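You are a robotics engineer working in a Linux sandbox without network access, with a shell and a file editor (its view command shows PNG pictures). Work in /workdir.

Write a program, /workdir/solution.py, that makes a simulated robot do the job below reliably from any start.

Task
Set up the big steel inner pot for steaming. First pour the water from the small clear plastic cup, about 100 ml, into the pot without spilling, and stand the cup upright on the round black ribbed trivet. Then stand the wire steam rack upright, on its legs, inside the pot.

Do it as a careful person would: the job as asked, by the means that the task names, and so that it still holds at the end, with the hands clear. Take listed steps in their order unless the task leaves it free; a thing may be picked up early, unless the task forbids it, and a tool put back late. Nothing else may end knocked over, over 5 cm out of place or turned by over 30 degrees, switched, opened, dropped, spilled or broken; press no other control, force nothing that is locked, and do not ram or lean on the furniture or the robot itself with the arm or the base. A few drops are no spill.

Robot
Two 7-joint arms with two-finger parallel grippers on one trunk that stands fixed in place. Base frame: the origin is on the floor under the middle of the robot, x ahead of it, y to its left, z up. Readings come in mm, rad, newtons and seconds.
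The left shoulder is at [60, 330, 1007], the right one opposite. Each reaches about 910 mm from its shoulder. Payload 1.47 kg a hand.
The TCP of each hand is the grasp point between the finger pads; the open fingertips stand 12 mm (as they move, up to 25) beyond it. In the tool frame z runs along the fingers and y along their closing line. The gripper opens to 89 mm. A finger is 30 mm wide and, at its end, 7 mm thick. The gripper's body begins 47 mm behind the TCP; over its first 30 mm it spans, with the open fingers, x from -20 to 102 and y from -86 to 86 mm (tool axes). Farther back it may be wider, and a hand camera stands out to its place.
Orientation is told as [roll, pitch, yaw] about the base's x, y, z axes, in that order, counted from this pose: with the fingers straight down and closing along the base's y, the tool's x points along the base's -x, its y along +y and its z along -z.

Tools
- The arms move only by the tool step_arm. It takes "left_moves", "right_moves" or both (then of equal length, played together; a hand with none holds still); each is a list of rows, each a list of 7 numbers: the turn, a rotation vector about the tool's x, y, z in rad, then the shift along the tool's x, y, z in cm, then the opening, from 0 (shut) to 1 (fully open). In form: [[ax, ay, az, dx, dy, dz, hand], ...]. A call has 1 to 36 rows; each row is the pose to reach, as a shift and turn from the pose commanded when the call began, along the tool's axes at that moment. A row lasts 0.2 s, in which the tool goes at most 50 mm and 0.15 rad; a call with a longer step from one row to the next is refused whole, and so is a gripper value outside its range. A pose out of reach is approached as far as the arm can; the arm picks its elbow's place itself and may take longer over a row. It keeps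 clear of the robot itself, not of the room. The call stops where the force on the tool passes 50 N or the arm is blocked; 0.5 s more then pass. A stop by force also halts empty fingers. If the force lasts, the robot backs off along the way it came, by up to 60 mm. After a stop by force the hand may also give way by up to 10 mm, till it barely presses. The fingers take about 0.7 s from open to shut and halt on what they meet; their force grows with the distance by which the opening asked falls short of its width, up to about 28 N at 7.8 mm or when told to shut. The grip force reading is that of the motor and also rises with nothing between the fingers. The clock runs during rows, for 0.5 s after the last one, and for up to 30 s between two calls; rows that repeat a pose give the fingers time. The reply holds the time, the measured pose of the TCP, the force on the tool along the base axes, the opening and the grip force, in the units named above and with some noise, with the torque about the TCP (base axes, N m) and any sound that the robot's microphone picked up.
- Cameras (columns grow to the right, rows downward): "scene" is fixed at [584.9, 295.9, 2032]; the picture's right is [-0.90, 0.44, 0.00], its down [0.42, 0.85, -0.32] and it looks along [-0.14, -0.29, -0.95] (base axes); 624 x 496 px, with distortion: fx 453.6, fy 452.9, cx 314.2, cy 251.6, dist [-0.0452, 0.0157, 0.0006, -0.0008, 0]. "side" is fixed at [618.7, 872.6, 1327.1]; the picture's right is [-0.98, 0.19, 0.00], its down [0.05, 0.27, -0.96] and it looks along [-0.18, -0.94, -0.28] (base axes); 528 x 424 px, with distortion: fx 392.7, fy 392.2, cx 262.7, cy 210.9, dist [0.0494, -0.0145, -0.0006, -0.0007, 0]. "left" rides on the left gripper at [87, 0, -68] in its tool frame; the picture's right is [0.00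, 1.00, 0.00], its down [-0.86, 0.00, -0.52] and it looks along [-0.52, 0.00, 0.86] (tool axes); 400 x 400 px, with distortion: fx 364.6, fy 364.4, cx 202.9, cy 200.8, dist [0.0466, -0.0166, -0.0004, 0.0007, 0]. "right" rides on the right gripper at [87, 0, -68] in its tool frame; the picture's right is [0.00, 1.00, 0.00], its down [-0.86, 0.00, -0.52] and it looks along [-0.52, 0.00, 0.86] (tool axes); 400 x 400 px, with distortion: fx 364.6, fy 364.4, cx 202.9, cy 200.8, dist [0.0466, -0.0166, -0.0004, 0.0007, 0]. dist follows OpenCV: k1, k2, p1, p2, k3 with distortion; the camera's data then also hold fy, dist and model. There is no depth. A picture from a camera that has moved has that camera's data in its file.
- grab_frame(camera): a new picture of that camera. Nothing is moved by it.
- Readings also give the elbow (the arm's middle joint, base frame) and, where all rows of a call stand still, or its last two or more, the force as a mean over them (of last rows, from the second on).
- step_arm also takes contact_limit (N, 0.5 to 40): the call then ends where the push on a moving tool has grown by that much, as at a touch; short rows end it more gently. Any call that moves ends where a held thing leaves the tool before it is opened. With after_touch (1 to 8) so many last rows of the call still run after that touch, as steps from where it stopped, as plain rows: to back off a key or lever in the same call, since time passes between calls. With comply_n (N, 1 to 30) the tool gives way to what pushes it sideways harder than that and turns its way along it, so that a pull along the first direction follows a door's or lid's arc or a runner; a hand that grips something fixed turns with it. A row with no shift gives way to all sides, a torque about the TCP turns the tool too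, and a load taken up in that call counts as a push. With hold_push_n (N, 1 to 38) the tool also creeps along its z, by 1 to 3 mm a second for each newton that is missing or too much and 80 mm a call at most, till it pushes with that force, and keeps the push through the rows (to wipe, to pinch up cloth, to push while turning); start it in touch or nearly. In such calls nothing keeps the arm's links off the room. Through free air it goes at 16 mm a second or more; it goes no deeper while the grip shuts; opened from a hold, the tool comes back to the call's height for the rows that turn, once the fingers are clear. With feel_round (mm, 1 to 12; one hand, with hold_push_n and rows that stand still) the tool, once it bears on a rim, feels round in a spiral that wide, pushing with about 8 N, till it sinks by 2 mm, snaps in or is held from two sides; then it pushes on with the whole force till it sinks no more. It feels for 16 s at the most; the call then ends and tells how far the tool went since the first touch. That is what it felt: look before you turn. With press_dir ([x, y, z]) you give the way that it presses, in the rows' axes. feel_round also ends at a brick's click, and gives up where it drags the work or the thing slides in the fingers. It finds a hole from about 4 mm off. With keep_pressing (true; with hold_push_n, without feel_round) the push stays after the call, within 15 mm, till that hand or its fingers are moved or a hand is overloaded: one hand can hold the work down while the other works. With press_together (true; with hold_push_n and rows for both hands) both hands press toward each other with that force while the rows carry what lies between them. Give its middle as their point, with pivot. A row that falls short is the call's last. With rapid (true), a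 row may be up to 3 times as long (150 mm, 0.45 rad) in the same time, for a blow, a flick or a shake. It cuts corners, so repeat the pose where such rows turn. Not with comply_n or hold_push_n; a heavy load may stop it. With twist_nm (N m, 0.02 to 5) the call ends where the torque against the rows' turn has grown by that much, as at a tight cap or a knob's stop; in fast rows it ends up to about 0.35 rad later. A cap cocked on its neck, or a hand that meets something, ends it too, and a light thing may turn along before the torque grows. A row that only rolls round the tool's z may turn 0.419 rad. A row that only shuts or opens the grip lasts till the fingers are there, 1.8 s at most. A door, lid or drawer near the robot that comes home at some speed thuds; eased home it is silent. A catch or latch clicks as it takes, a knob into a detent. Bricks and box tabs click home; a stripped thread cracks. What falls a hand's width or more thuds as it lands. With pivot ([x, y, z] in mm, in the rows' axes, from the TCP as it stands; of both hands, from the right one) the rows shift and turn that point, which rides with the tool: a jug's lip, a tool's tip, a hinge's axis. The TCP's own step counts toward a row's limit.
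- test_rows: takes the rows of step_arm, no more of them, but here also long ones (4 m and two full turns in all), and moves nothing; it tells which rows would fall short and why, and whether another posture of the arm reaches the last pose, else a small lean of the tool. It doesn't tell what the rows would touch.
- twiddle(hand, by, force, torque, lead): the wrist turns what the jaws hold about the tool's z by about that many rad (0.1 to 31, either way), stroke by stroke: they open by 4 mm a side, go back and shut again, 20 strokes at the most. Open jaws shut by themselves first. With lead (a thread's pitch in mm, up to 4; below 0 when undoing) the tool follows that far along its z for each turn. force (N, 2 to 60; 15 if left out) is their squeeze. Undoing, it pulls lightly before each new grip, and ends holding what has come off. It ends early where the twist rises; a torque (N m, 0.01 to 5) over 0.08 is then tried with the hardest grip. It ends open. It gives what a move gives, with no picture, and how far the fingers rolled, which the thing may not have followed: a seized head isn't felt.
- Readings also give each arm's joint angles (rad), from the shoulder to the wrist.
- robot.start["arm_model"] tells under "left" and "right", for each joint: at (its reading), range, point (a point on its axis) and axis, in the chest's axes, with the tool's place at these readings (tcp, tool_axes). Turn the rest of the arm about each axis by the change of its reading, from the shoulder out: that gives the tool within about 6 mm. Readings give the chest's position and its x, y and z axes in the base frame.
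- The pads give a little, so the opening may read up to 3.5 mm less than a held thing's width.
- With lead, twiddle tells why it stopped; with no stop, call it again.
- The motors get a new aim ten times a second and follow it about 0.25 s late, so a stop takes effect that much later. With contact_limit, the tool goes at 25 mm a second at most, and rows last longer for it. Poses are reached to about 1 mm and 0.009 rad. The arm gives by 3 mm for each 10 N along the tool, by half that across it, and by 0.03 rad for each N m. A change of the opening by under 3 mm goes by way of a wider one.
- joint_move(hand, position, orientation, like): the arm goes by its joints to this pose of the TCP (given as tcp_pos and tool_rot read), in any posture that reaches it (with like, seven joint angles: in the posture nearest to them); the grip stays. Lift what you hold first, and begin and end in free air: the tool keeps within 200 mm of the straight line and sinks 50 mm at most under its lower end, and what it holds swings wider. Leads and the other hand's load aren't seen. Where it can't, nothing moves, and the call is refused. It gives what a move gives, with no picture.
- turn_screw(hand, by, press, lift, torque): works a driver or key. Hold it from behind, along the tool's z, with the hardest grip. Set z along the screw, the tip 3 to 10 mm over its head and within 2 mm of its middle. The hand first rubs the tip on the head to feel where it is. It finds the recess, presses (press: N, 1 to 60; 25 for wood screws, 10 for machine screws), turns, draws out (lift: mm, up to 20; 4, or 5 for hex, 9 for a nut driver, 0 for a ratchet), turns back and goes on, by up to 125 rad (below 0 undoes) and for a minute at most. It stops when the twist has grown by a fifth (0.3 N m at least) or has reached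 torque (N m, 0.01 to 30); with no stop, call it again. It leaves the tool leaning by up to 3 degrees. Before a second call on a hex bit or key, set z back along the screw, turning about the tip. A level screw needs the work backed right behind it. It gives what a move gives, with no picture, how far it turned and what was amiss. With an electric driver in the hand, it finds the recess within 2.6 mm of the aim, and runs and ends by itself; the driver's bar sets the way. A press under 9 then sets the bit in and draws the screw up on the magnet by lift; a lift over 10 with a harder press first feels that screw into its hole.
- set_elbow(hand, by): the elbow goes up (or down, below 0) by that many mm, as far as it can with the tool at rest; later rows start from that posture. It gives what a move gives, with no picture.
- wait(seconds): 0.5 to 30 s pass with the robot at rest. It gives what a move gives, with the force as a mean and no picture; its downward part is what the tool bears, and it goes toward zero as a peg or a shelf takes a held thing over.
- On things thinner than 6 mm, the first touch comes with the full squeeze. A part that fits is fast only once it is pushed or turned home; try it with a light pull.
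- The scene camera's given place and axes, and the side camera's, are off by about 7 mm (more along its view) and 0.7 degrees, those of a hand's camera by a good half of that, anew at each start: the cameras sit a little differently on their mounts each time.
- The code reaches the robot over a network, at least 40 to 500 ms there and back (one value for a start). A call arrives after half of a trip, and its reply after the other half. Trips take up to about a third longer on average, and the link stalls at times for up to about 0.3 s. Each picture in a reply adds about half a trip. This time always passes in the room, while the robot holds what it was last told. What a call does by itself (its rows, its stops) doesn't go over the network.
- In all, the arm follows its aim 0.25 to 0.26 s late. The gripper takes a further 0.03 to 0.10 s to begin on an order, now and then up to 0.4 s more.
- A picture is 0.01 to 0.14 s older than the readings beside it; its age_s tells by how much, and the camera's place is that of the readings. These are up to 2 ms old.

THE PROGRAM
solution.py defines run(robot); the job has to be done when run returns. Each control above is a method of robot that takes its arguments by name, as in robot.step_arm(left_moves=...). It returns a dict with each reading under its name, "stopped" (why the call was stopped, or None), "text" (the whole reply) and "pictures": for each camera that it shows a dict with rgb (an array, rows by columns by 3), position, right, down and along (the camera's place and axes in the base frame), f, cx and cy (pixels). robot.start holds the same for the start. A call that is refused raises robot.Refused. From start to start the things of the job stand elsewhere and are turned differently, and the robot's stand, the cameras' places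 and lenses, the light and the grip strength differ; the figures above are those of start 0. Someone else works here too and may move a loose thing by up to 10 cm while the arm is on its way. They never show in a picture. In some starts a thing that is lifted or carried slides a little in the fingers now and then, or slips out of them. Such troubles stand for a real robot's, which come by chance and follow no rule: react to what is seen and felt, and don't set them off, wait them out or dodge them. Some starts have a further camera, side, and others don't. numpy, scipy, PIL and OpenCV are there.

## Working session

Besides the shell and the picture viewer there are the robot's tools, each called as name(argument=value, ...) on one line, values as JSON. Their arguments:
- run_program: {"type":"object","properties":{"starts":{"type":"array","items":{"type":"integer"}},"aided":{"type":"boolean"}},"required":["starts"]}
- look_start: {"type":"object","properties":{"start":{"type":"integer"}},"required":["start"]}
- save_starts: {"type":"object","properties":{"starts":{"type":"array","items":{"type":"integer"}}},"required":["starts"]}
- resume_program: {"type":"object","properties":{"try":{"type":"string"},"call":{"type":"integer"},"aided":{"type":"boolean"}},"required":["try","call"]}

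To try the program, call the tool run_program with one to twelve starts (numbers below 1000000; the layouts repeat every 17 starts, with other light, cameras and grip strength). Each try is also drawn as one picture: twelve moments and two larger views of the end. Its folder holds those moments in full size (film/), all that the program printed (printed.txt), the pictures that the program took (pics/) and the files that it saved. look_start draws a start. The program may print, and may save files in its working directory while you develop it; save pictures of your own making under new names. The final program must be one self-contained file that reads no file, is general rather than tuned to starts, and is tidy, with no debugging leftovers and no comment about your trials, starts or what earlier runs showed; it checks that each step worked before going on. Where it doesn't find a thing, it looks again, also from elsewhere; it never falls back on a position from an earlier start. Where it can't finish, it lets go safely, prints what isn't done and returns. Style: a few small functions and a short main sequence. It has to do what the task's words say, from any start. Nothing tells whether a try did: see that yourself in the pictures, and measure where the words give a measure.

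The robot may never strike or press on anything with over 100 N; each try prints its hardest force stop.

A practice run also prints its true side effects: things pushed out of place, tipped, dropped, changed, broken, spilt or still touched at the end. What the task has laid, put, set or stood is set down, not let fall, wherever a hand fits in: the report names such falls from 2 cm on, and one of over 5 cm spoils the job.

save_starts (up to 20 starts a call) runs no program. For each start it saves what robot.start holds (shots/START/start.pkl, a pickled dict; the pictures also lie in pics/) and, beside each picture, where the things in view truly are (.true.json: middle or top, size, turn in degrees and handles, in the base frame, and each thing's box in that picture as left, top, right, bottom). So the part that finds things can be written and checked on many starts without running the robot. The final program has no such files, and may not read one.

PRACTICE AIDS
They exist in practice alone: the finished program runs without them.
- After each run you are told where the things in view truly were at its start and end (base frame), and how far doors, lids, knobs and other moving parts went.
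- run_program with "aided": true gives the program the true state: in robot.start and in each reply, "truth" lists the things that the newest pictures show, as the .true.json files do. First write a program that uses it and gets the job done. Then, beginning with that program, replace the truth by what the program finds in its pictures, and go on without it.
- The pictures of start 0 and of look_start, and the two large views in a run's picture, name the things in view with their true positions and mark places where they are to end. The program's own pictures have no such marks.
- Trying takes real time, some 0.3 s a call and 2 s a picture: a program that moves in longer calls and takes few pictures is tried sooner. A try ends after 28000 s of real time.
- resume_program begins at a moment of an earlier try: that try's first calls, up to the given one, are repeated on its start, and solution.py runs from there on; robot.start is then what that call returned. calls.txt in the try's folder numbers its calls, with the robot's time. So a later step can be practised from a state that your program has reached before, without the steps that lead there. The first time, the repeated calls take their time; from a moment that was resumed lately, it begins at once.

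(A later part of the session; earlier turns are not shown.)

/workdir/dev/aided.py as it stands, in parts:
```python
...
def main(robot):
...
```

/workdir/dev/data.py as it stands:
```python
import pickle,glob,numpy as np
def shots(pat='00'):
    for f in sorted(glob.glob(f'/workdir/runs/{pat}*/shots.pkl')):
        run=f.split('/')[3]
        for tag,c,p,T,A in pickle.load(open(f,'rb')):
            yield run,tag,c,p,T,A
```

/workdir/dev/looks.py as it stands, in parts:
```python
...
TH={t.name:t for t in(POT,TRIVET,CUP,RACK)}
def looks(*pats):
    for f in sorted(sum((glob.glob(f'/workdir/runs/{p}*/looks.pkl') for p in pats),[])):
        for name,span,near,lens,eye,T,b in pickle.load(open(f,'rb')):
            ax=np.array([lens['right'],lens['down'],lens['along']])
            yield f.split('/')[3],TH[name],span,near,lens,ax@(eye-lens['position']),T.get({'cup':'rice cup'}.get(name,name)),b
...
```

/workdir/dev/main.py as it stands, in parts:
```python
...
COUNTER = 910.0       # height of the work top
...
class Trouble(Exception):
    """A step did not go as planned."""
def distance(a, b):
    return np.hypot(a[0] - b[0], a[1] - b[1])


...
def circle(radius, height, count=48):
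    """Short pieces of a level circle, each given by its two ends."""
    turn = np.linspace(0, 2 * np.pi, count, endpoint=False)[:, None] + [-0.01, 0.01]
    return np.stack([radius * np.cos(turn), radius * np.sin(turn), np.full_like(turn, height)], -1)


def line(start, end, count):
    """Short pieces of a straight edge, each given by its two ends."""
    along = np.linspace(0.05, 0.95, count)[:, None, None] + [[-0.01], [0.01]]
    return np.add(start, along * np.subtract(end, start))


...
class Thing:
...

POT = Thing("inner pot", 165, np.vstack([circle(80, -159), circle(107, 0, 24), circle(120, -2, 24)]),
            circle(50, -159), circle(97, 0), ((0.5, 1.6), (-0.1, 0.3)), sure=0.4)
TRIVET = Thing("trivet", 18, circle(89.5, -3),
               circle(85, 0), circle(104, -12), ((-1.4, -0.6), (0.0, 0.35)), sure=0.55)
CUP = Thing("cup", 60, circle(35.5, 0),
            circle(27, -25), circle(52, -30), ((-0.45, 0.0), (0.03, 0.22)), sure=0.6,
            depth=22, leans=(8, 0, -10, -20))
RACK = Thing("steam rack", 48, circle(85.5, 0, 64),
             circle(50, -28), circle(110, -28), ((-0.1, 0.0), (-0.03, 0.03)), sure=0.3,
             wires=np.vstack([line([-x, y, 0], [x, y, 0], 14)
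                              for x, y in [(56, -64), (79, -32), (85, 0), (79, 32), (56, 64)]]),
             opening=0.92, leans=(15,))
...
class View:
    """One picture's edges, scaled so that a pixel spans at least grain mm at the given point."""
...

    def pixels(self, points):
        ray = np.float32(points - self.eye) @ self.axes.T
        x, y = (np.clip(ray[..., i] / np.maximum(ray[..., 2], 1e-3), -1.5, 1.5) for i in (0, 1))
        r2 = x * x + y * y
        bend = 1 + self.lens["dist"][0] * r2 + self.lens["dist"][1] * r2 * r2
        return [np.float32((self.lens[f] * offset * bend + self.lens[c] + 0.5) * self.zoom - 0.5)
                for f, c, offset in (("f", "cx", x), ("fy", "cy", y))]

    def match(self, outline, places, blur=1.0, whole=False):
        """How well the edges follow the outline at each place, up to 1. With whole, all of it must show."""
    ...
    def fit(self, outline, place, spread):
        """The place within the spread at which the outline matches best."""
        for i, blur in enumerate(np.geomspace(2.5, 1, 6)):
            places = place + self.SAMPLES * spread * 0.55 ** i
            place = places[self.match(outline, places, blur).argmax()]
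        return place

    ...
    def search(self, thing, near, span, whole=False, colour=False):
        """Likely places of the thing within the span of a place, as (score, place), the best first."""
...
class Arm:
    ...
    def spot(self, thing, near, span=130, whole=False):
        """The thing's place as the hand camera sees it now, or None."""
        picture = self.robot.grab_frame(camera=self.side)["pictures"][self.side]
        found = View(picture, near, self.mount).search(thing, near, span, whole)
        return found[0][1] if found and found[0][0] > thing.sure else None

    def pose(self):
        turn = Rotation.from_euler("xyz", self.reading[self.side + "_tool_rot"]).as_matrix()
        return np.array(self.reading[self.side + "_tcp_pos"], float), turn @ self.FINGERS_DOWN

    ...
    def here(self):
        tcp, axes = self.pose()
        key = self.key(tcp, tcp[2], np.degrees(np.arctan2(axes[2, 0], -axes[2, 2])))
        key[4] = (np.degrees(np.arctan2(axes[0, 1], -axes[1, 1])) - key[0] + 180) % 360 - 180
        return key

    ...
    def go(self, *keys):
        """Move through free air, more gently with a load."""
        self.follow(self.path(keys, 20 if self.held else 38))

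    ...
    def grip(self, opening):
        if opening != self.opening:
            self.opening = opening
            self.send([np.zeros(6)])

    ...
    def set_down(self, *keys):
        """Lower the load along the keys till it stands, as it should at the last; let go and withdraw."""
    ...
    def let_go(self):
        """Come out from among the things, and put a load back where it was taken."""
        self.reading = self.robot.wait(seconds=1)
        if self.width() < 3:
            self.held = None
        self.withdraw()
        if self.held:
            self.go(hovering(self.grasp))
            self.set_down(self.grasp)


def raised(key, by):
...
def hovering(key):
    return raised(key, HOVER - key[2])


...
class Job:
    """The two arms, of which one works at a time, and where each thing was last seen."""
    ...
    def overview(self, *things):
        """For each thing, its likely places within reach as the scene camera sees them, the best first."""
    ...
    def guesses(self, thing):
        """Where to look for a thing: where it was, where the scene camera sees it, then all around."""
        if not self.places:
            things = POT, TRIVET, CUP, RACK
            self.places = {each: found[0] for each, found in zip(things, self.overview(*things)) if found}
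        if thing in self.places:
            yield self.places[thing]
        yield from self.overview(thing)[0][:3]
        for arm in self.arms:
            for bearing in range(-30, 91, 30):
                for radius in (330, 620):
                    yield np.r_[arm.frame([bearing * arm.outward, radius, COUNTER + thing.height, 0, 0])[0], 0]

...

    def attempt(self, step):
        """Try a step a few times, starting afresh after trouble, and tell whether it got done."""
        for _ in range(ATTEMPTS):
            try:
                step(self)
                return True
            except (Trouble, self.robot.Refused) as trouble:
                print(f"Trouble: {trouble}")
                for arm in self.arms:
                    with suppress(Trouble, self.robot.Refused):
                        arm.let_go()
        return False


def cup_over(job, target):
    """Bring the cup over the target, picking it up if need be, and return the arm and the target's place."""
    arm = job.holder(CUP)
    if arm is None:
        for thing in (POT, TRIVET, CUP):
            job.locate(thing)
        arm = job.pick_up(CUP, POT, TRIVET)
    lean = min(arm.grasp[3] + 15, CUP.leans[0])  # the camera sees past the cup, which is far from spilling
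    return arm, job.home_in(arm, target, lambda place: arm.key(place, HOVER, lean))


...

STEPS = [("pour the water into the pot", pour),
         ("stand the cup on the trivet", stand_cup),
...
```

View /tmp/a.png

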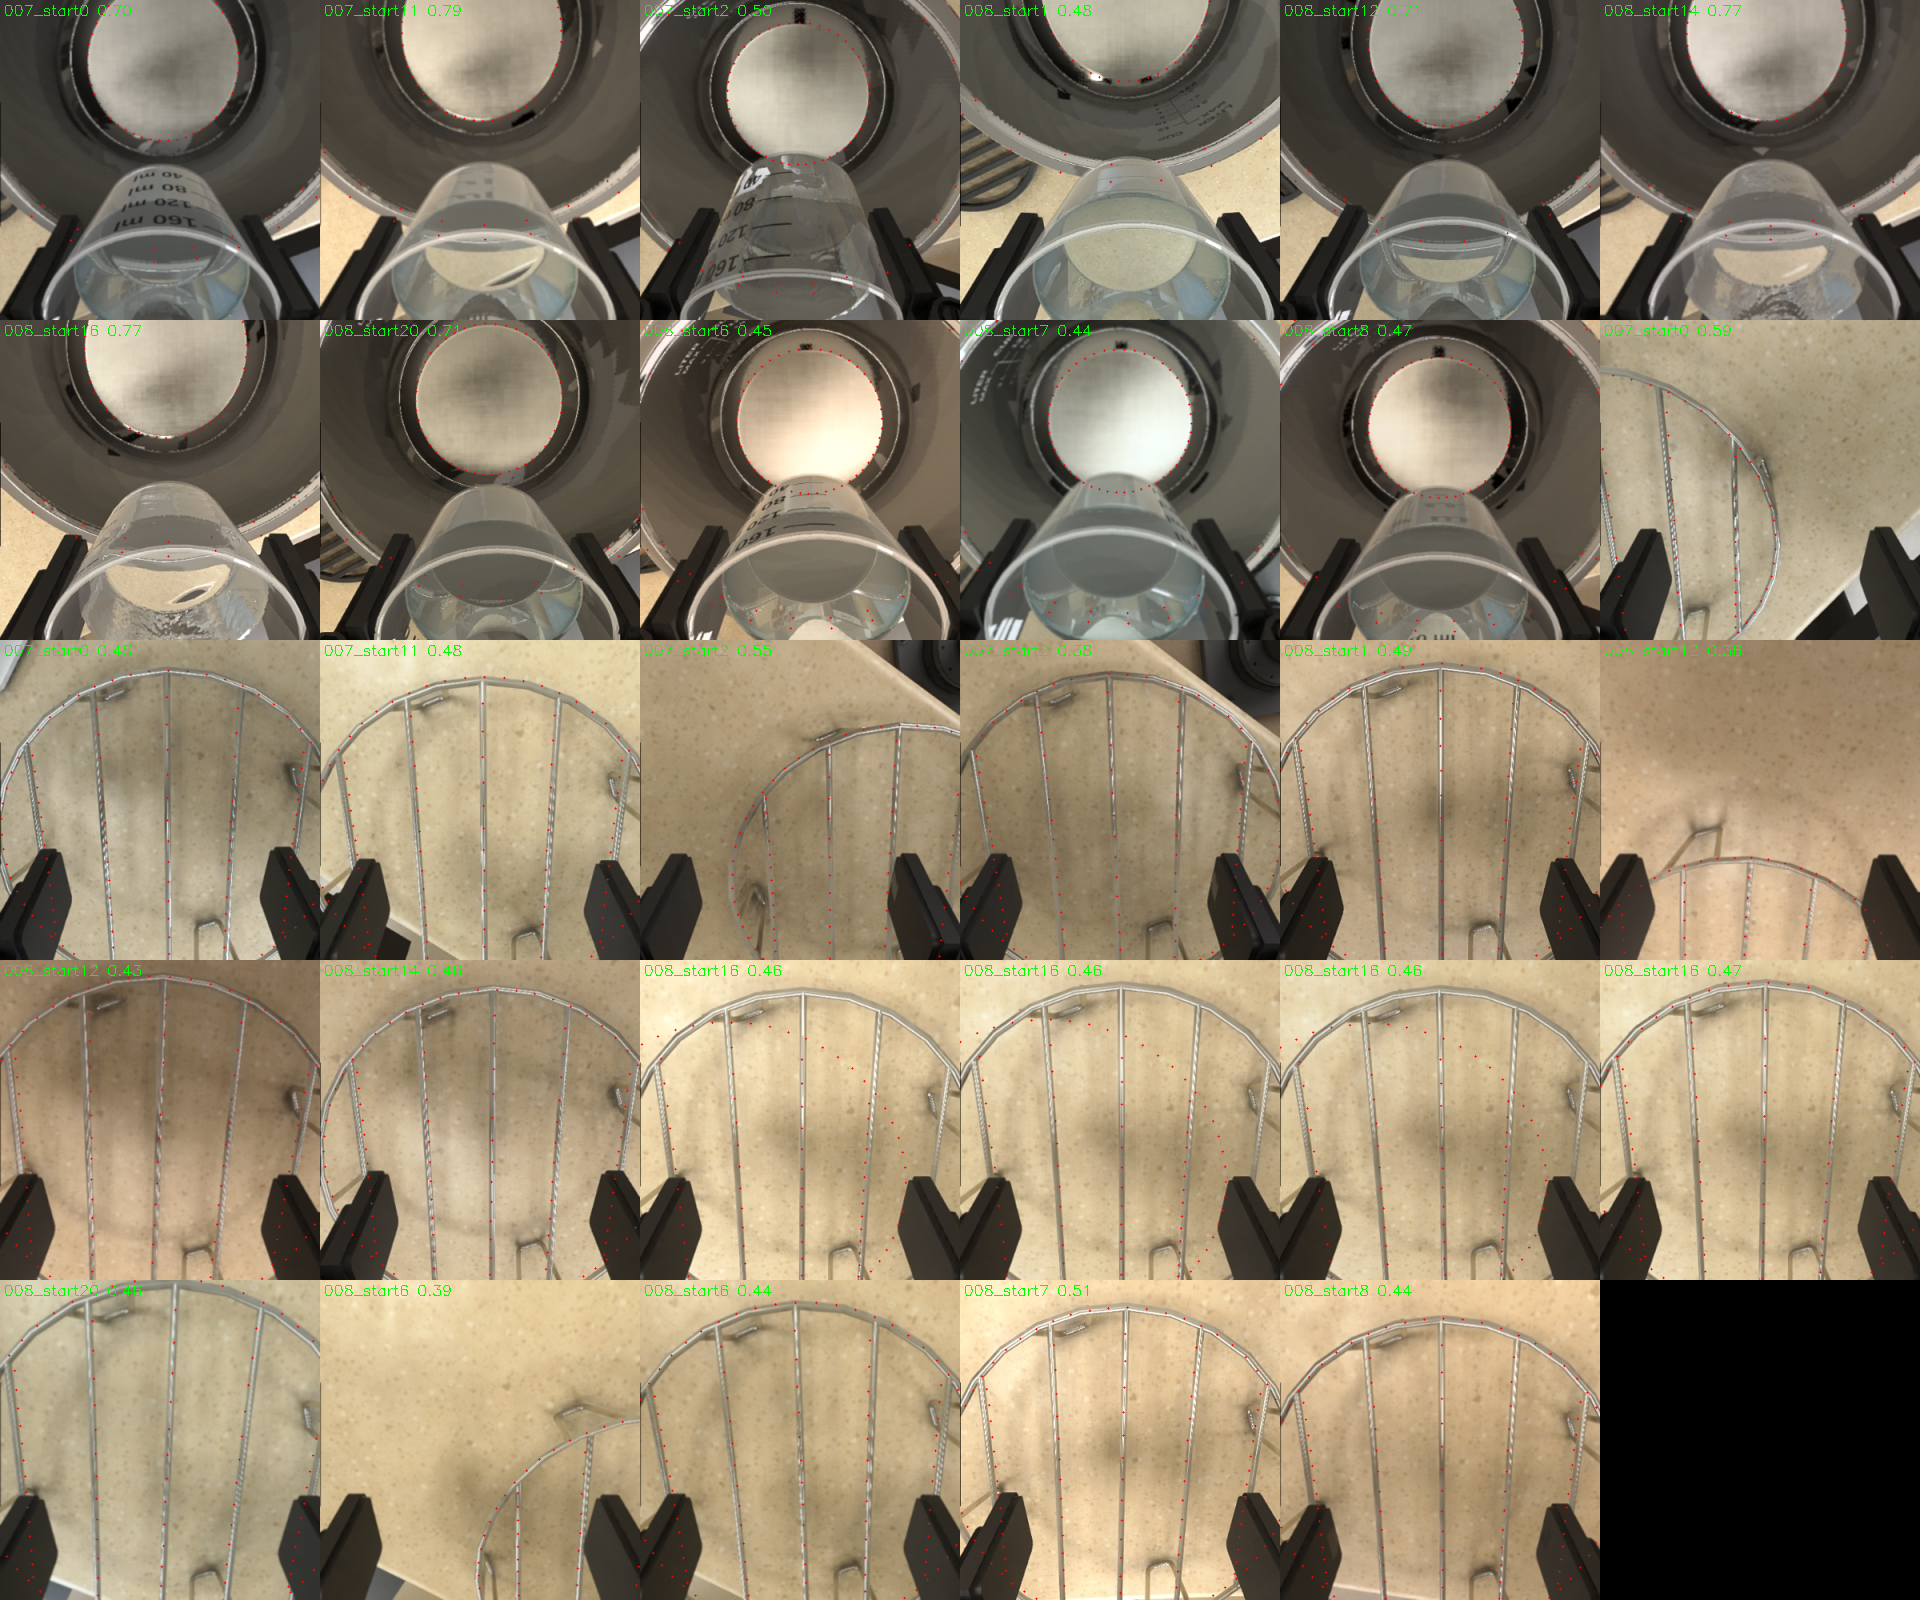

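```bash
cd /workdir; cat > dev/rackgeo.py <<'E'
from looks import *
D=[]
for run,th,span,near,lens,mount,t,b in looks('007','008'):
    if th is RACK and span<500 and abs(b[1][2]-958)<1 and distance(b[1],t['centre'])<8 and distance(near,b[1])<25:
        D.append((round(lens['position'][2],-2),View(lens,near,mount),np.r_[t['centre'][:2],958,t['yaw']]))
def model(r,hr,sp,zw,hw):
    ring=np.vstack([circle(r+s*hr,0,64) for s in(-1,1)])
    wires=np.vstack([line([-x,y*sp+s*hw,zw],[x,y*sp+s*hw,zw],14) for x,y in[(52,-2),(77,-1),(84,0),(77,1),(52,2)] for s in(-1,1)])
    return ring,wires
def ev(*p):
    ring,wires=model(*p); o=np.vstack([ring,wires]); R={}
    for z,v,t in D[::2]:
        q=v.fit(o,t,[4,4,0,3]); R.setdefault(z,[]).append([v.match(ring,q[None])[0],v.match(wires,q[None])[0]])
    print(p,{int(z):np.mean(r,0).round(2).tolist() for z,r in sorted(R.items())})
for p in [(85.5,0,32,0,0),(85.5,0,33,0,0),(85.5,2,32,0,1.5),(85.5,2,32.5,0,1.5),(85.5,2,33,0,1.5),(85.5,2,33.5,0,1.5),(84.5,2,33,0,2),(86.5,2,33,0,1),(85.5,2.7,33,-3,1.5),(85.5,1.4,32.5,2,1.5)]: ev(*p)
E
cd dev; python3 rackgeo.py; cd ..; grep -n 'see steam\|^[lr]' runs/008_start20/printed.txt | sed -n '1,4p;18,30p' | cut -c1-130
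```

```text
(85.5, 0, 32, 0, 0) {1100: [0.3700000047683716, 0.47999998927116394], 1200: [0.5099999904632568, 0.6200000047683716], 1400: [0.46000000834465027, 0.5299999713897705]}
(85.5, 0, 33, 0, 0) {1100: [0.3700000047683716, 0.5099999904632568], 1200: [0.5099999904632568, 0.6100000143051147], 1400: [0.46000000834465027, 0.550000011920929]}
(85.5, 2, 32, 0, 1.5) {1100: [0.25999999046325684, 0.4000000059604645], 1200: [0.4399999976158142, 0.5299999713897705], 1400: [0.41999998688697815, 0.49000000953674316]}
(85.5, 2, 32.5, 0, 1.5) {1100: [0.25, 0.44999998807907104], 1200: [0.4300000071525574, 0.5899999737739563], 1400: [0.41999998688697815, 0.5099999904632568]}
(85.5, 2, 33, 0, 1.5) {1100: [0.25, 0.47999998927116394], 1200: [0.41999998688697815, 0.6299999952316284], 1400: [0.41999998688697815, 0.5199999809265137]}
(85.5, 2, 33.5, 0, 1.5) {1100: [0.25, 0.47999998927116394], 1200: [0.41999998688697815, 0.6000000238418579], 1400: [0.41999998688697815, 0.5099999904632568]}
(84.5, 2, 33, 0, 2) {1100: [0.23999999463558197, 0.4399999976158142], 1200: [0.36000001430511475, 0.6200000047683716], 1400: [0.3499999940395355, 0.5299999713897705]}
(86.5, 2, 33, 0, 1) {1100: [0.27000001072883606, 0.5], 1200: [0.5199999809265137, 0.6000000238418579], 1400: [0.49000000953674316, 0.5299999713897705]}
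(85.5, 2.7, 33, -3, 1.5) {1100: [0.1899999976158142, 0.4300000071525574], 1200: [0.4099999964237213, 0.6100000143051147], 1400: [0.4000000059604645, 0.5199999809265137]}
(85.5, 1.4, 32.5, 2, 1.5) {1100: [0.3199999928474426, 0.47999998927116394], 1200: [0.4300000071525574, 0.6200000047683716], 1400: [0.41999998688697815, 0.5199999809265137]}
1:l 9.6 n 40 [  75  280 1300    0    0]  w 88.8  
2:r 19.3 n 40 [ -75  280 1300    0    0]  w 88.9  
6:  see steam rack 950 0.19/0.18 [ 707 -624  958  -72]  ERR [ 264.3 -158.4] 
7:r 32.6 n 28 [  30  517 1300   40    0]  w 88.9  
30:l 126.1 n 75 [-13 540 941   8   0] off [ 0.   0.1 24.6 -0.3 -0.2] w 70.2 stopped in row 18 (left hand): the force on the tool c
31:l 130.4 n 12 [ -13  542 1160    8    0]  w 88.8  
32:l 132.7 n 7 [ -13  461 1300   34    0]  w 88.8  
34:l 138.2 n 20 [  75  280 1300    0    0]  w 88.8  
35:r 144.6 n 28 [  29  509 1300   40    0]  w 88.9  
37:r 149.7 n 16 [ -24  560 1300   45    0]  w 88.9  
38:  see steam rack 200 0.21/0.18 [ 706 -648  958  -72] moved 23 ERR [ 263.  -182.3] odd 0.14
39:r 154.7 n 17 [ -75  280 1300    0    0] off [ 0.4 -3.4  1.4  0.  -0.5] w 88.9  
40:  see steam rack 950 0.18/0.16 [ 708 -625  958  -71]  ERR [ 264.6 -158.9] 
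41:r 161.7 n 17 [ -24  560 1300   45    0]  w 88.9  
42:  see steam rack 200 0.20/0.17 [ 706 -647  958  -73] moved 21 ERR [ 262.7 -180.7] odd 0.14
43:r 165.7 n 8 [ -14  373 1300   25    0]  w 88.9  
44:  see steam rack 200 0.39/0.18 [ 446 -466  958   23] moved 42 ERR [ 3.2 -0. ] odd 0.00
```

```bash
cd /workdir/dev; sed -i 's/^for p in .*/for p in [(86.5,0,33,0,0),(87.2,0,33,0,0),(88,0,33,0,0),(89,0,33,0,0),(87.2,1,33,0,1),(87.2,2,33,0,1),(87.2,0,33.3,0,0),(87.2,0,33,-2,0)]: ev(*p)/; s/np.mean(r,0).round(2)/np.float64(np.mean(r,0)).round(2)/' rackgeo.py; python3 rackgeo.py
```

```text
(86.5, 0, 33, 0, 0) {1100: [0.4, 0.5], 1200: [0.61, 0.62], 1400: [0.5, 0.56]}
(87.2, 0, 33, 0, 0) {1100: [0.41, 0.5], 1200: [0.66, 0.64], 1400: [0.54, 0.56]}
(88, 0, 33, 0, 0) {1100: [0.4, 0.5], 1200: [0.71, 0.64], 1400: [0.59, 0.56]}
(89, 0, 33, 0, 0) {1100: [0.4, 0.5], 1200: [0.74, 0.63], 1400: [0.63, 0.56]}
(87.2, 1, 33, 0, 1) {1100: [0.37, 0.49], 1200: [0.64, 0.6], 1400: [0.54, 0.53]}
(87.2, 2, 33, 0, 1) {1100: [0.28, 0.5], 1200: [0.6, 0.6], 1400: [0.54, 0.52]}
(87.2, 0, 33.3, 0, 0) {1100: [0.41, 0.51], 1200: [0.66, 0.63], 1400: [0.55, 0.55]}
(87.2, 0, 33, -2, 0) {1100: [0.4, 0.5], 1200: [0.66, 0.62], 1400: [0.55, 0.56]}
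```

```bash
cd /workdir; python3 - <<'E'
s=open('dev/main.py').read()
s=s.replace("circle(85.5, 0, 64)","circle(88.5, 0, 96)").replace("[(56, -64), (79, -32), (85, 0), (79, 32), (56, 64)]","[(55, -66), (79, -33), (86, 0), (79, 33), (55, 66)]")
s=s.replace('''        found = View(picture, near, self.mount).search(thing, near, span, whole)
''','''        view = View(picture, near, self.mount)
        view.hide_hand(self.held is CUP)
        found = view.search(thing, near, span, whole)
''')
s=s.replace('''    def pixels(self, points):
''','''    def hide_hand(self, with_cup):
        """Leave out the lower corners, where a hand camera sees its fingers, or all that the cup covers."""
        size = len(self.edges)
        top, side = (size * 55 // 100, size) if with_cup else (size * 68 // 100, size // 5)
        self.edges[top:, :side] = self.edges[top:, -side:] = 0

    def pixels(self, points):
''')
open('dev/main.py','w').write(s)
E
cat > dev/replay.py <<'E'
import collections
from looks import *
S=collections.defaultdict(list)
sel=sys.argv[1]
for run,th,span,near,lens,mount,t,b in looks(*sys.argv[2:]):
    if sel!='all' and sel not in th.name: continue
    v=View(lens,near,mount); z=round(lens['position'][2],-2) if span<500 else 0
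    cup=span==130 and (th is TRIVET or (th is POT and lens['position'][2]<1250))
    if span<500: v.hide_hand(cup)
    f=v.search(th,near,span,span>130,span>500)
    if span>500: f=[(s,p) for s,p in f if 170<min(distance(p,(60,330)),distance(p,(60,-330)))<850]
    tol=40 if span>500 else 14; c=t['centre'] if t else b[1]
    good=[(s,p) for s,p in f if distance(p,c)<tol]; bad=[s for s,p in f if distance(p,c)>=tol+1]
    if distance(near,c)>span*1.2: S[th.name,span,int(z),'absent'].append((0,bad[0],0,run)); continue
    S[th.name,span,int(z),str(int(near[2]))+('moved' if span==130 and distance(near,c)>20 else '')].append((good[0][0] if good else 0,bad[0] if bad else 0,distance(good[0][1],c) if good else 0,run))
for k,v in sorted(S.items()):
    a=np.array([x[:3] for x in v]); m=a[:,0]-a[:,1]; print(k,len(v),'min %.2f (%s) med %.2f false max %.2f margin %.2f (%s) err %.1f'%(a[:,0].min(),v[a[:,0].argmin()][3],np.median(a[:,0]),a[:,1].max(),m.min(),v[m.argmin()][3],a[:,2].max()))
E
cd dev; export OMP_NUM_THREADS=1; python3 replay.py rack 007 008 >/tmp/r1 & (python3 replay.py pot 007 008; python3 replay.py trivet 007 008;python3 replay.py cup 007 008); wait; cat /tmp/r1
```

```text
('inner pot', 130, 1200, '1075') 11 min 0.00 (008_start7) med 0.63 false max 0.62 margin -0.59 (008_start7) err 13.7
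('inner pot', 130, 1300, '1075') 11 min 0.61 (008_start6) med 0.66 false max 0.36 margin 0.29 (008_start6) err 2.5
('inner pot', 200, 1400, '1075') 29 min 0.54 (008_start7) med 0.71 false max 0.28 margin 0.36 (008_start7) err 3.1
('inner pot', 950, 0, '1075') 11 min 0.44 (008_start14) med 0.66 false max 0.17 margin 0.40 (008_start14) err 20.3
('trivet', 130, 1200, '928') 11 min 0.82 (008_start1) med 0.88 false max 0.37 margin 0.46 (008_start6) err 3.3
('trivet', 200, 1400, '928') 11 min 0.93 (008_start20) med 0.94 false max 0.09 margin 0.85 (008_start12) err 5.1
('trivet', 950, 0, '928') 11 min 0.74 (007_start2) med 0.93 false max -0.06 margin 0.93 (007_start2) err 25.0
('cup', 130, 1100, '970') 11 min 0.75 (008_start7) med 0.80 false max 0.57 margin 0.19 (007_start2) err 2.0
('cup', 130, 1200, '970') 11 min 0.83 (008_start8) med 0.88 false max 0.50 margin 0.37 (008_start14) err 3.6
('cup', 200, 1400, '970') 11 min 0.74 (008_start14) med 0.78 false max 0.36 margin 0.42 (008_start12) err 6.0
('cup', 200, 1400, '988') 11 min 0.73 (008_start14) med 0.79 false max 0.24 margin 0.54 (008_start16) err 3.2
('cup', 950, 0, '970') 11 min 0.52 (008_start7) med 0.62 false max 0.49 margin 0.03 (008_start7) err 29.5
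('steam rack', 130, 1100, '958') 14 min 0.52 (008_start20) med 0.68 false max 0.45 margin 0.23 (007_start11) err 1.5
('steam rack', 130, 1100, '958moved') 4 min 0.29 (008_start12) med 0.42 false max 0.27 margin 0.10 (008_start12) err 1.5
('steam rack', 130, 1200, '958') 18 min 0.57 (007_start2) med 0.65 false max 0.33 margin 0.30 (007_start2) err 3.1
('steam rack', 200, 1400, '958') 18 min 0.43 (008_start16) med 0.49 false max 0.25 margin 0.28 (008_start8) err 5.6
('steam rack', 200, 1400, '962') 11 min 0.49 (008_start1) med 0.68 false max 0.33 margin 0.18 (007_start0) err 5.4
('steam rack', 200, 1400, 'absent') 2 min 0.00 (008_start20) med 0.00 false max 0.24 margin -0.24 (008_start20) err 0.0
('steam rack', 950, 0, '958') 12 min 0.22 (008_start20) med 0.30 false max 0.24 margin -0.02 (008_start20) err 17.9
```

```bash
cd /workdir/dev; cat > pot_t.py <<'E'
from looks import *
from dataclasses import replace
from data import shots
D=[(run,near,lens,mount,t) for run,th,span,near,lens,mount,t,b in looks('007','008') if th is POT and span==130 and lens['position'][2]<1250]
def ev(name,rings,mask):
    th=replace(POT,rings=np.vstack(rings)); R=[]
    for run,near,lens,mount,t in D:
        v=View(lens,near,mount); v.hide_hand(mask); f=v.search(th,near,130)
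        g=[(s,distance(p,t['centre'])) for s,p in f if distance(p,t['centre'])<7] or [(0,0)]; b=[s for s,p in f if distance(p,t['centre'])>=7]
        R.append((*g[0],b[0]))
    R=np.array(R); print(name,mask,'true',(R[:,0]*100).astype(int),'false',(R[:,2]*100).astype(int),'err %.1f'%R[:,1].max())
rim=[circle(107, 0, 24), circle(120, -2, 24)]
for m in(False,True):
    ev('base',[circle(80,-159)]+rim,m)
    for r in(100,102,104): ev('r%d'%r,[circle(80,-159),circle(r,-167)]+rim,m)
    ev('79',[circle(79,-159),circle(102,-167)]+rim,m)
    ev('81',[circle(81,-159),circle(102,-167)]+rim,m)
E
python3 pot_t.py
```

```text
base False true [69 78 55 47 71 77 77 74  0  0 53] false [39 24 50 33 29 25 37 32 49 46 48] err 4.8
r100 False true [71 78 59 56 68 76 76 73 55 56 58] false [48 14 47 38 12 49 18 15 46 47 44] err 4.6
r102 False true [73 78 56 55 68 75 77 73 54 57 57] false [46 22 45 40  9 13 18 16 46 20 16] err 4.1
r104 False true [70 72 51 52 64 70 72 69 48 53 51] false [13 44 15 40  9 13 43 44 20 28 17] err 3.7
79 False true [72 76 56 55 66 73 76 73 53 56 57] false [44 45 44 41 10 13 18 16 45 44 16] err 4.4
81 False true [72 78 54 54 68 75 76 71 54 57 56] false [48 22 15 31 20 13 14 14 46 19 19] err 3.9
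base True true [69 61 68 48 65 63 60 88  0  0 74] false [42 34 61 28 29 35 38 46 61 58 34] err 4.8
r100 True true [81 71 67 57 75 72 68 80 67 67 78] false [51 49 53 39 48 50 51 55 41 51 20] err 5.3
r102 True true [83 70 65 55 73 71 69 81 67 68 77] false [49 47 51 40  6 13 51 46 43 17 17] err 5.1
r104 True true [80 63 60 52 67 64 64 77 60 64 70] false [12 41 16 40  6 13 48 44 18 17 17] err 4.8
79 True true [81 69 64 55 72 67 68 81 65 67 76] false [48 41 50 41 10 21 51 45 42 17 17] err 6.6
81 True true [81 70 63 54 72 69 68 78 68 68 77] false [51 41 52 24  6 13 50 47 43 17 21] err 4.4
```

```bash
cd /workdir; python3 - <<'E'
s=open('dev/main.py').read()
s=s.replace('''POT = Thing("inner pot", 165, np.vstack([circle(80, -159), circle(107, 0, 24), circle(120, -2, 24)]),''','''POT = Thing("inner pot", 165,
            np.vstack([circle(80, -159), circle(101, -167), circle(107, 0, 24), circle(120, -2, 24)]),''')
s=s.replace("sure=0.3,","sure=0.33,")
open('dev/main.py','w').write(s)
E
cd dev; cat > wide_t.py <<'E'
from looks import *
from data import shots
import json
def cases():
    for run,tag,c,p,T,A in shots('00'):
        if tag=='parked': yield run,p,T
for run,p,T in cases():
    mid=np.array([300,0,COUNTER,0]); v=View(p,mid); line='%12s'%run
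    for th in (POT,CUP,RACK):
        true=T[{'cup':'rice cup'}.get(th.name,th.name)]['centre']
        f=v.search(th,mid+[0,0,th.height,0],950,True,True)
        f=[(s,p) for s,p in f if 170<min(distance(p,(60,330)),distance(p,(60,-330)))<850]
        line+=' | '+' '.join(('*' if distance(q,true)<40 else ' ')+'%5.2f'%s for s,q in f[:2])
    print(line)
E
export OMP_NUM_THREADS=1; python3 wide_t.py > /tmp/r1 & python3 replay.py pot 007 008; wait; cat /tmp/r1
```

```text
('inner pot', 130, 1200, '1075') 11 min 0.57 (008_start1) med 0.71 false max 0.55 margin 0.14 (007_start2) err 5.2
('inner pot', 130, 1300, '1075') 11 min 0.60 (008_start6) med 0.63 false max 0.42 margin 0.23 (007_start0) err 2.5
('inner pot', 200, 1400, '1075') 29 min 0.56 (008_start6) med 0.63 false max 0.38 margin 0.27 (008_start20) err 3.4
('inner pot', 950, 0, '1075') 11 min 0.51 (008_start14) med 0.59 false max 0.23 margin 0.36 (007_start0) err 20.7
  003_start0 | * 0.59   0.24 | * 0.76   0.37 | * 0.23 * 0.17
  004_start1 | * 0.63   0.05 | * 0.82   0.28 | * 0.31   0.06
 004_start16 | * 0.57   0.05 | * 0.62   0.28 | * 0.31   0.06
  004_start2 | * 0.57   0.06 | * 0.66   0.23 | * 0.26   0.14
  004_start3 | * 0.58   0.06 | * 0.49   0.26 | * 0.29   0.11
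  004_start7 | * 0.65  -0.24 | * 0.51   0.49 | * 0.24   0.15
  004_start8 | * 0.52  -0.30 | * 0.53   0.32 | * 0.39   0.11
 005_start10 | * 0.62   0.05 | * 0.52   0.24 | * 0.35   0.06
 005_start11 | * 0.63   0.12 | * 0.62   0.24 | * 0.29   0.09
 005_start12 | * 0.59   0.08 | * 0.59   0.23 | * 0.41   0.11
 005_start13 | * 0.50   0.05 | * 0.60   0.35 | * 0.31   0.11
 005_start14 | * 0.51  -0.12 | * 0.70   0.28 | * 0.53   0.10
 005_start15 | * 0.71   0.26 | * 0.65   0.45 | * 0.26   0.15
 005_start17 | * 0.58  -0.29 | * 0.73   0.43 | * 0.46   0.11
 005_start18 | * 0.70   0.03 | * 0.66   0.28 | * 0.31   0.08
  005_start4 | * 0.68   0.07 | * 0.77   0.45 | * 0.35   0.14
  005_start5 | * 0.52  -0.10 | * 0.57   0.29 | * 0.43   0.11
  005_start6 | * 0.55   0.07 | * 0.60   0.32 | * 0.38   0.13
  005_start9 | * 0.63  -0.18 | * 0.73   0.42 | * 0.30   0.08
```

```bash
cd /workdir; python3 - <<'E'
s=open('dev/main.py').read()
s=s.replace("(-0.1, 0.3)), sure=0.4)","(-0.1, 0.3)), sure=0.45)")
s=s.replace('''        if not self.places:
            things = POT, TRIVET, CUP, RACK
            self.places = {each: found[0] for each, found in zip(things, self.overview(*things)) if found}
''','')
s=s.replace('''def cup_over(job, target):''','''def look_round(job):
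    things = POT, TRIVET, CUP, RACK
    job.places = {thing: found[0] for thing, found in zip(things, job.overview(*things)) if found}


def cup_over(job, target):''')
s=s.replace('''STEPS = [("pour''','''STEPS = [("look over the counter", look_round),
         ("pour''')
s=s.replace('''            self.go(hovering(self.grasp))
            self.set_down(self.grasp)
''','''            self.go(hovering(self.grasp))
            self.set_down(self.grasp)
        self.grip(1.0)
''')
s=s.replace('''    def attempt(self, step):''','''    def recover(self, arm):
        """Free the hand. What it held is to be looked for under it."""
        thing = arm.held
        with suppress(Trouble, self.robot.Refused):
            arm.let_go()
        if thing:
            self.places[thing][:2] = arm.pose()[0][:2]

    def attempt(self, step):''')
s=s.replace('''                    with suppress(Trouble, self.robot.Refused):
                        arm.let_go()
        return False''','''                    self.recover(arm)
        return False''')
open('dev/main.py','w').write(s)
E
cat > dev/absent.py <<'E'
import collections
from looks import *
S=collections.defaultdict(list); seen=set()
for run,th,span,near,lens,mount,t,b in looks(*sys.argv[1:]):
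    if span!=200 or (run,th.name,near[2]) in seen: continue
    seen.add((run,th.name,near[2]))
    for o in TH.values():
        if o is th: continue
        n=np.r_[near[:2],COUNTER+o.height,0]; v=View(lens,n,mount); v.hide_hand(False); f=v.search(o,n,200,True)
        if f: S[o.name].append((round(float(f[0][0]),2),run,th.name,int(near[2]),f[0][1][:2].round().tolist()))
for k,v in S.items():
    print(k); [print('  ',x) for x in sorted(v)[::-1][:14]]
E
cd dev; python3 absent.py 007 008; cd ..
cat > dev/fault.py <<'E'


_F=dict(survey=1,pot=1,trivet=1,rim=1,wire=1)
_ov=Job.overview
def _o(self,*things):
    return [[] if t is CUP and _F['survey'] else f for t,f in zip(things,_ov(self,*things))]
Job.overview=_o
_st=Job.stays
def _y(self,arm,thing):
    r=_st(self,arm,thing)
    def once(k):
        if _F[k]: _F[k]=0; print('FAULT',k); return True
    if thing is POT and arm.held is CUP and once('pot'): raise Trouble('injected')
    if thing is TRIVET and once('trivet'): self.places[thing]=self.places[thing]+[-130,0,0,0]
    if thing is POT and arm.held is RACK and once('rim'): self.places[thing]=self.places[thing]+[0,30,0,0]
    if thing is RACK and r and arm.here()[2]<1050 and once('wire'):
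        a=np.radians(self.places[thing][3]); self.places[thing]=self.places[thing]+[-14*np.sin(a),14*np.cos(a),0,0]
    return r
Job.stays=_y
E
cat dev/main.py dev/tail.py dev/fault.py > solution.py
```

```text
trivet
   (0.97, '008_start7', 'cup', 988, [465.0, 122.0])
   (0.97, '008_start14', 'cup', 988, [667.0, 215.0])
   (0.97, '007_start11', 'cup', 988, [716.0, 237.0])
   (0.96, '007_start0', 'cup', 988, [672.0, 293.0])
   (0.95, '008_start8', 'cup', 988, [353.0, 727.0])
   (0.94, '008_start6', 'cup', 988, [606.0, 189.0])
   (0.94, '008_start12', 'cup', 988, [666.0, 160.0])
   (0.94, '007_start2', 'cup', 988, [304.0, 713.0])
   (0.93, '008_start20', 'cup', 988, [587.0, 209.0])
   (0.93, '008_start16', 'cup', 988, [740.0, 226.0])
   (0.93, '008_start1', 'cup', 988, [667.0, 239.0])
   (0.76, '008_start8', 'inner pot', 1075, [478.0, 520.0])
   (0.75, '008_start7', 'inner pot', 1075, [458.0, -119.0])
   (0.74, '008_start14', 'inner pot', 1075, [639.0, -31.0])
cup
   (0.76, '008_start1', 'trivet', 928, [469.0, 253.0])
   (0.74, '008_start20', 'steam rack', 958, [739.0, -825.0])
   (0.61, '008_start7', 'trivet', 928, [241.0, 194.0])
   (0.57, '007_start2', 'inner pot', 1075, [367.0, 370.0])
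   (0.5, '007_start2', 'steam rack', 958, [778.0, 204.0])
   (0.49, '008_start8', 'steam rack', 958, [779.0, 204.0])
   (0.48, '008_start16', 'steam rack', 958, [653.0, -455.0])
   (0.48, '008_start12', 'steam rack', 958, [602.0, -521.0])
   (0.47, '008_start14', 'steam rack', 958, [652.0, -461.0])
   (0.45, '008_start1', 'steam rack', 958, [651.0, -471.0])
   (0.27, '008_start1', 'steam rack', 962, [671.0, 176.0])
   (0.26, '008_start7', 'steam rack', 962, [469.0, 60.0])
   (0.26, '007_start11', 'steam rack', 958, [326.0, -272.0])
   (0.23, '007_start0', 'steam rack', 958, [325.0, -233.0])
steam rack
   (0.55, '008_start7', 'trivet', 928, [462.0, 123.0])
   (0.54, '007_start11', 'trivet', 928, [709.0, 239.0])
   (0.53, '007_start2', 'trivet', 928, [305.0, 711.0])
   (0.53, '007_start0', 'trivet', 928, [665.0, 291.0])
   (0.51, '008_start8', 'trivet', 928, [352.0, 724.0])
   (0.49, '008_start7', 'cup', 988, [462.0, 123.0])
   (0.49, '008_start6', 'trivet', 928, [602.0, 192.0])
   (0.48, '008_start14', 'trivet', 928, [668.0, 217.0])
   (0.48, '007_start11', 'cup', 988, [709.0, 241.0])
   (0.47, '008_start12', 'trivet', 928, [658.0, 162.0])
   (0.44, '007_start2', 'cup', 988, [304.0, 712.0])
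   (0.43, '008_start14', 'cup', 988, [667.0, 218.0])
   (0.43, '007_start0', 'cup', 988, [671.0, 292.0])
   (0.4, '008_start8', 'cup', 988, [350.0, 727.0])
inner pot
   (0.7, '008_start8', 'steam rack', 962, [481.0, 510.0])
   (0.64, '007_start2', 'steam rack', 962, [481.0, 509.0])
   (0.63, '008_start7', 'steam rack', 962, [452.0, -131.0])
   (0.6, '008_start6', 'steam rack', 962, [548.0, -51.0])
   (0.6, '008_start20', 'steam rack', 962, [602.0, -29.0])
   (0.59, '007_start11', 'steam rack', 962, [649.0, -32.0])
   (0.59, '007_start0', 'steam rack', 962, [651.0, 22.0])
   (0.58, '008_start1', 'steam rack', 962, [716.0, 10.0])
   (0.57, '008_start14', 'steam rack', 962, [649.0, -31.0])
   (0.55, '008_start16', 'steam rack', 962, [648.0, -29.0])
   (0.55, '008_start12', 'steam rack', 962, [601.0, -81.0])
   (0.27, '007_start2', 'cup', 970, [480.0, 508.0])
   (0.22, '008_start6', 'cup', 970, [534.0, -46.0])
   (0.21, '008_start16', 'cup', 988, [737.0, 225.0])
```

run_program(starts=[8,5,15], aided=true)

```text
start 8: the program ran to its end; ended at 410 s after 155 calls; force stops 0; side effects: none; picture: runs/009_start8/film.png
truly, at the start (base frame, mm): rice cup middle [56.0, 665.0, 940.0], turned -19.0 degrees; inner pot middle [481.0, 509.0, 992.0], turned -45.0 degrees; trivet middle [354.0, 726.0, 919.0], turned -134.0 degrees; steam rack middle [590.0, 167.0, 935.0], turned 57.0 degrees; inner pot top [481.0, 509.0, 914.0], turned -45.0 degrees; glass lid middle [-64.0, 856.0, 935.0], turned -45.0 degrees
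truly, at the end (base frame, mm): rice cup middle [224.0, 729.0, 940.0], turned -42.0 degrees; inner pot middle [481.0, 509.0, 992.0], turned -45.0 degrees; trivet middle [354.0, 726.0, 919.0], turned -134.0 degrees; steam rack middle [480.0, 509.0, 939.0], turned 23.0 degrees; inner pot top [481.0, 509.0, 914.0], turned -45.0 degrees
truly, parts that move: plus key slides from 0 (shut) to 2 (open) mm: -0 at the start, -0 to -0 on the way, -0 at the end; minus key slides from 0 (shut) to 2 (open) mm: -0 at the start, -0 to -0 on the way, -0 at the end; steam key slides from 0 (shut) to 2 (open) mm: -0 at the start, -0 to -0 on the way, -0 at the end; meat key slides from 0 (shut) to 2 (open) mm: -0 at the start, -0 to -0 on the way, -0 at the end; rice key slides from 0 (shut) to 2 (open) mm: -0 at the start, -0 to -0 on the way, -0 at the end; warm key slides from 0 (shut) to 2 (open) mm: -0 at the start, -0 to -0 on the way, -0 at the end; slow key slides from 0 (shut) to 2 (open) mm: -0 at the start, -0 to -0 on the way, -0 at the end; sear key slides from 0 (shut) to 2 (open) mm: -0 at the start, -0 to -0 on the way, -0 at the end

start 5: the program ran to its end; ended at 404 s after 134 calls; force stops 0; side effects: none; picture: runs/009_start5/film.png
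truly, at the start (base frame, mm): rice cup middle [498.0, 352.0, 940.0], turned 83.0 degrees; inner pot middle [594.0, -65.0, 992.0], turned -176.0 degrees; trivet middle [620.0, 190.0, 919.0], turned -90.0 degrees; steam rack middle [422.0, -411.0, 935.0], turned 108.0 degrees; inner pot top [594.0, -65.0, 914.0], turned -176.0 degrees
truly, at the end (base frame, mm): rice cup middle [490.0, 192.0, 940.0], turned 61.0 degrees; inner pot middle [594.0, -65.0, 992.0], turned -176.0 degrees; trivet middle [620.0, 190.0, 919.0], turned -90.0 degrees; steam rack middle [596.0, -64.0, 939.0], turned -153.0 degrees; inner pot top [594.0, -65.0, 914.0], turned -176.0 degrees
truly, parts that move: plus key slides from 0 (shut) to 2 (open) mm: -0 at the start, -0 to -0 on the way, -0 at the end; minus key slides from 0 (shut) to 2 (open) mm: -0 at the start, -0 to -0 on the way, -0 at the end; steam key slides from 0 (shut) to 2 (open) mm: -0 at the start, -0 to -0 on the way, -0 at the end; meat key slides from 0 (shut) to 2 (open) mm: -0 at the start, -0 to -0 on the way, -0 at the end; rice key slides from 0 (shut) to 2 (open) mm: -0 at the start, -0 to -0 on the way, -0 at the end; top drawer unit drawer slides from 0 (shut) to 475 (open) mm: 0 at the start, 0 to 0 on the way, 0 at the end; second drawer unit drawer slides from 0 (shut) to 475 (open) mm: 0 at the start, 0 to 0 on the way, 0 at the end; warm key slides from 0 (shut) to 2 (open) mm: -0 at the start, -0 to -0 on the way, -0 at the end

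start 15: the program ran to its end; ended at 422 s after 136 calls; force stops 0; side effects: none; picture: runs/009_start15/film.png
truly, at the start (base frame, mm): rice cup middle [418.0, 424.0, 940.0], turned 173.0 degrees; inner pot middle [658.0, -29.0, 992.0], turned -178.0 degrees; trivet middle [648.0, 227.0, 919.0], turned 2.0 degrees; steam rack middle [454.0, -313.0, 935.0], turned -179.0 degrees; inner pot top [658.0, -29.0, 914.0], turned -178.0 degrees
truly, at the end (base frame, mm): rice cup middle [520.0, 230.0, 940.0], turned 145.0 degrees; inner pot middle [658.0, -29.0, 992.0], turned -178.0 degrees; trivet middle [648.0, 227.0, 919.0], turned 2.0 degrees; steam rack middle [658.0, -26.0, 939.0], turned -153.0 degrees; inner pot top [658.0, -29.0, 914.0], turned -178.0 degrees
truly, parts that move: plus key slides from 0 (shut) to 2 (open) mm: -0 at the start, -0 to -0 on the way, -0 at the end; box near outer flap turns from 0 (shut) to 150 (open) degrees: 6.4 at the start, 6.4 to 6.4 on the way, 6.4 at the end; top drawer unit drawer slides from 0 (shut) to 475 (open) mm: 0 at the start, 0 to 0 on the way, 0 at the end; second drawer unit drawer slides from 0 (shut) to 475 (open) mm: 0 at the start, 0 to 0 on the way, 0 at the end; minus key slides from 0 (shut) to 2 (open) mm: -0 at the start, -0 to -0 on the way, -0 at the end; steam key slides from 0 (shut) to 2 (open) mm: -0 at the start, -0 to -0 on the way, -0 at the end; meat key slides from 0 (shut) to 2 (open) mm: -0 at the start, -0 to -0 on the way, -0 at the end; rice key slides from 0 (shut) to 2 (open) mm: -0 at the start, -0 to -0 on the way, -0 at the end
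```

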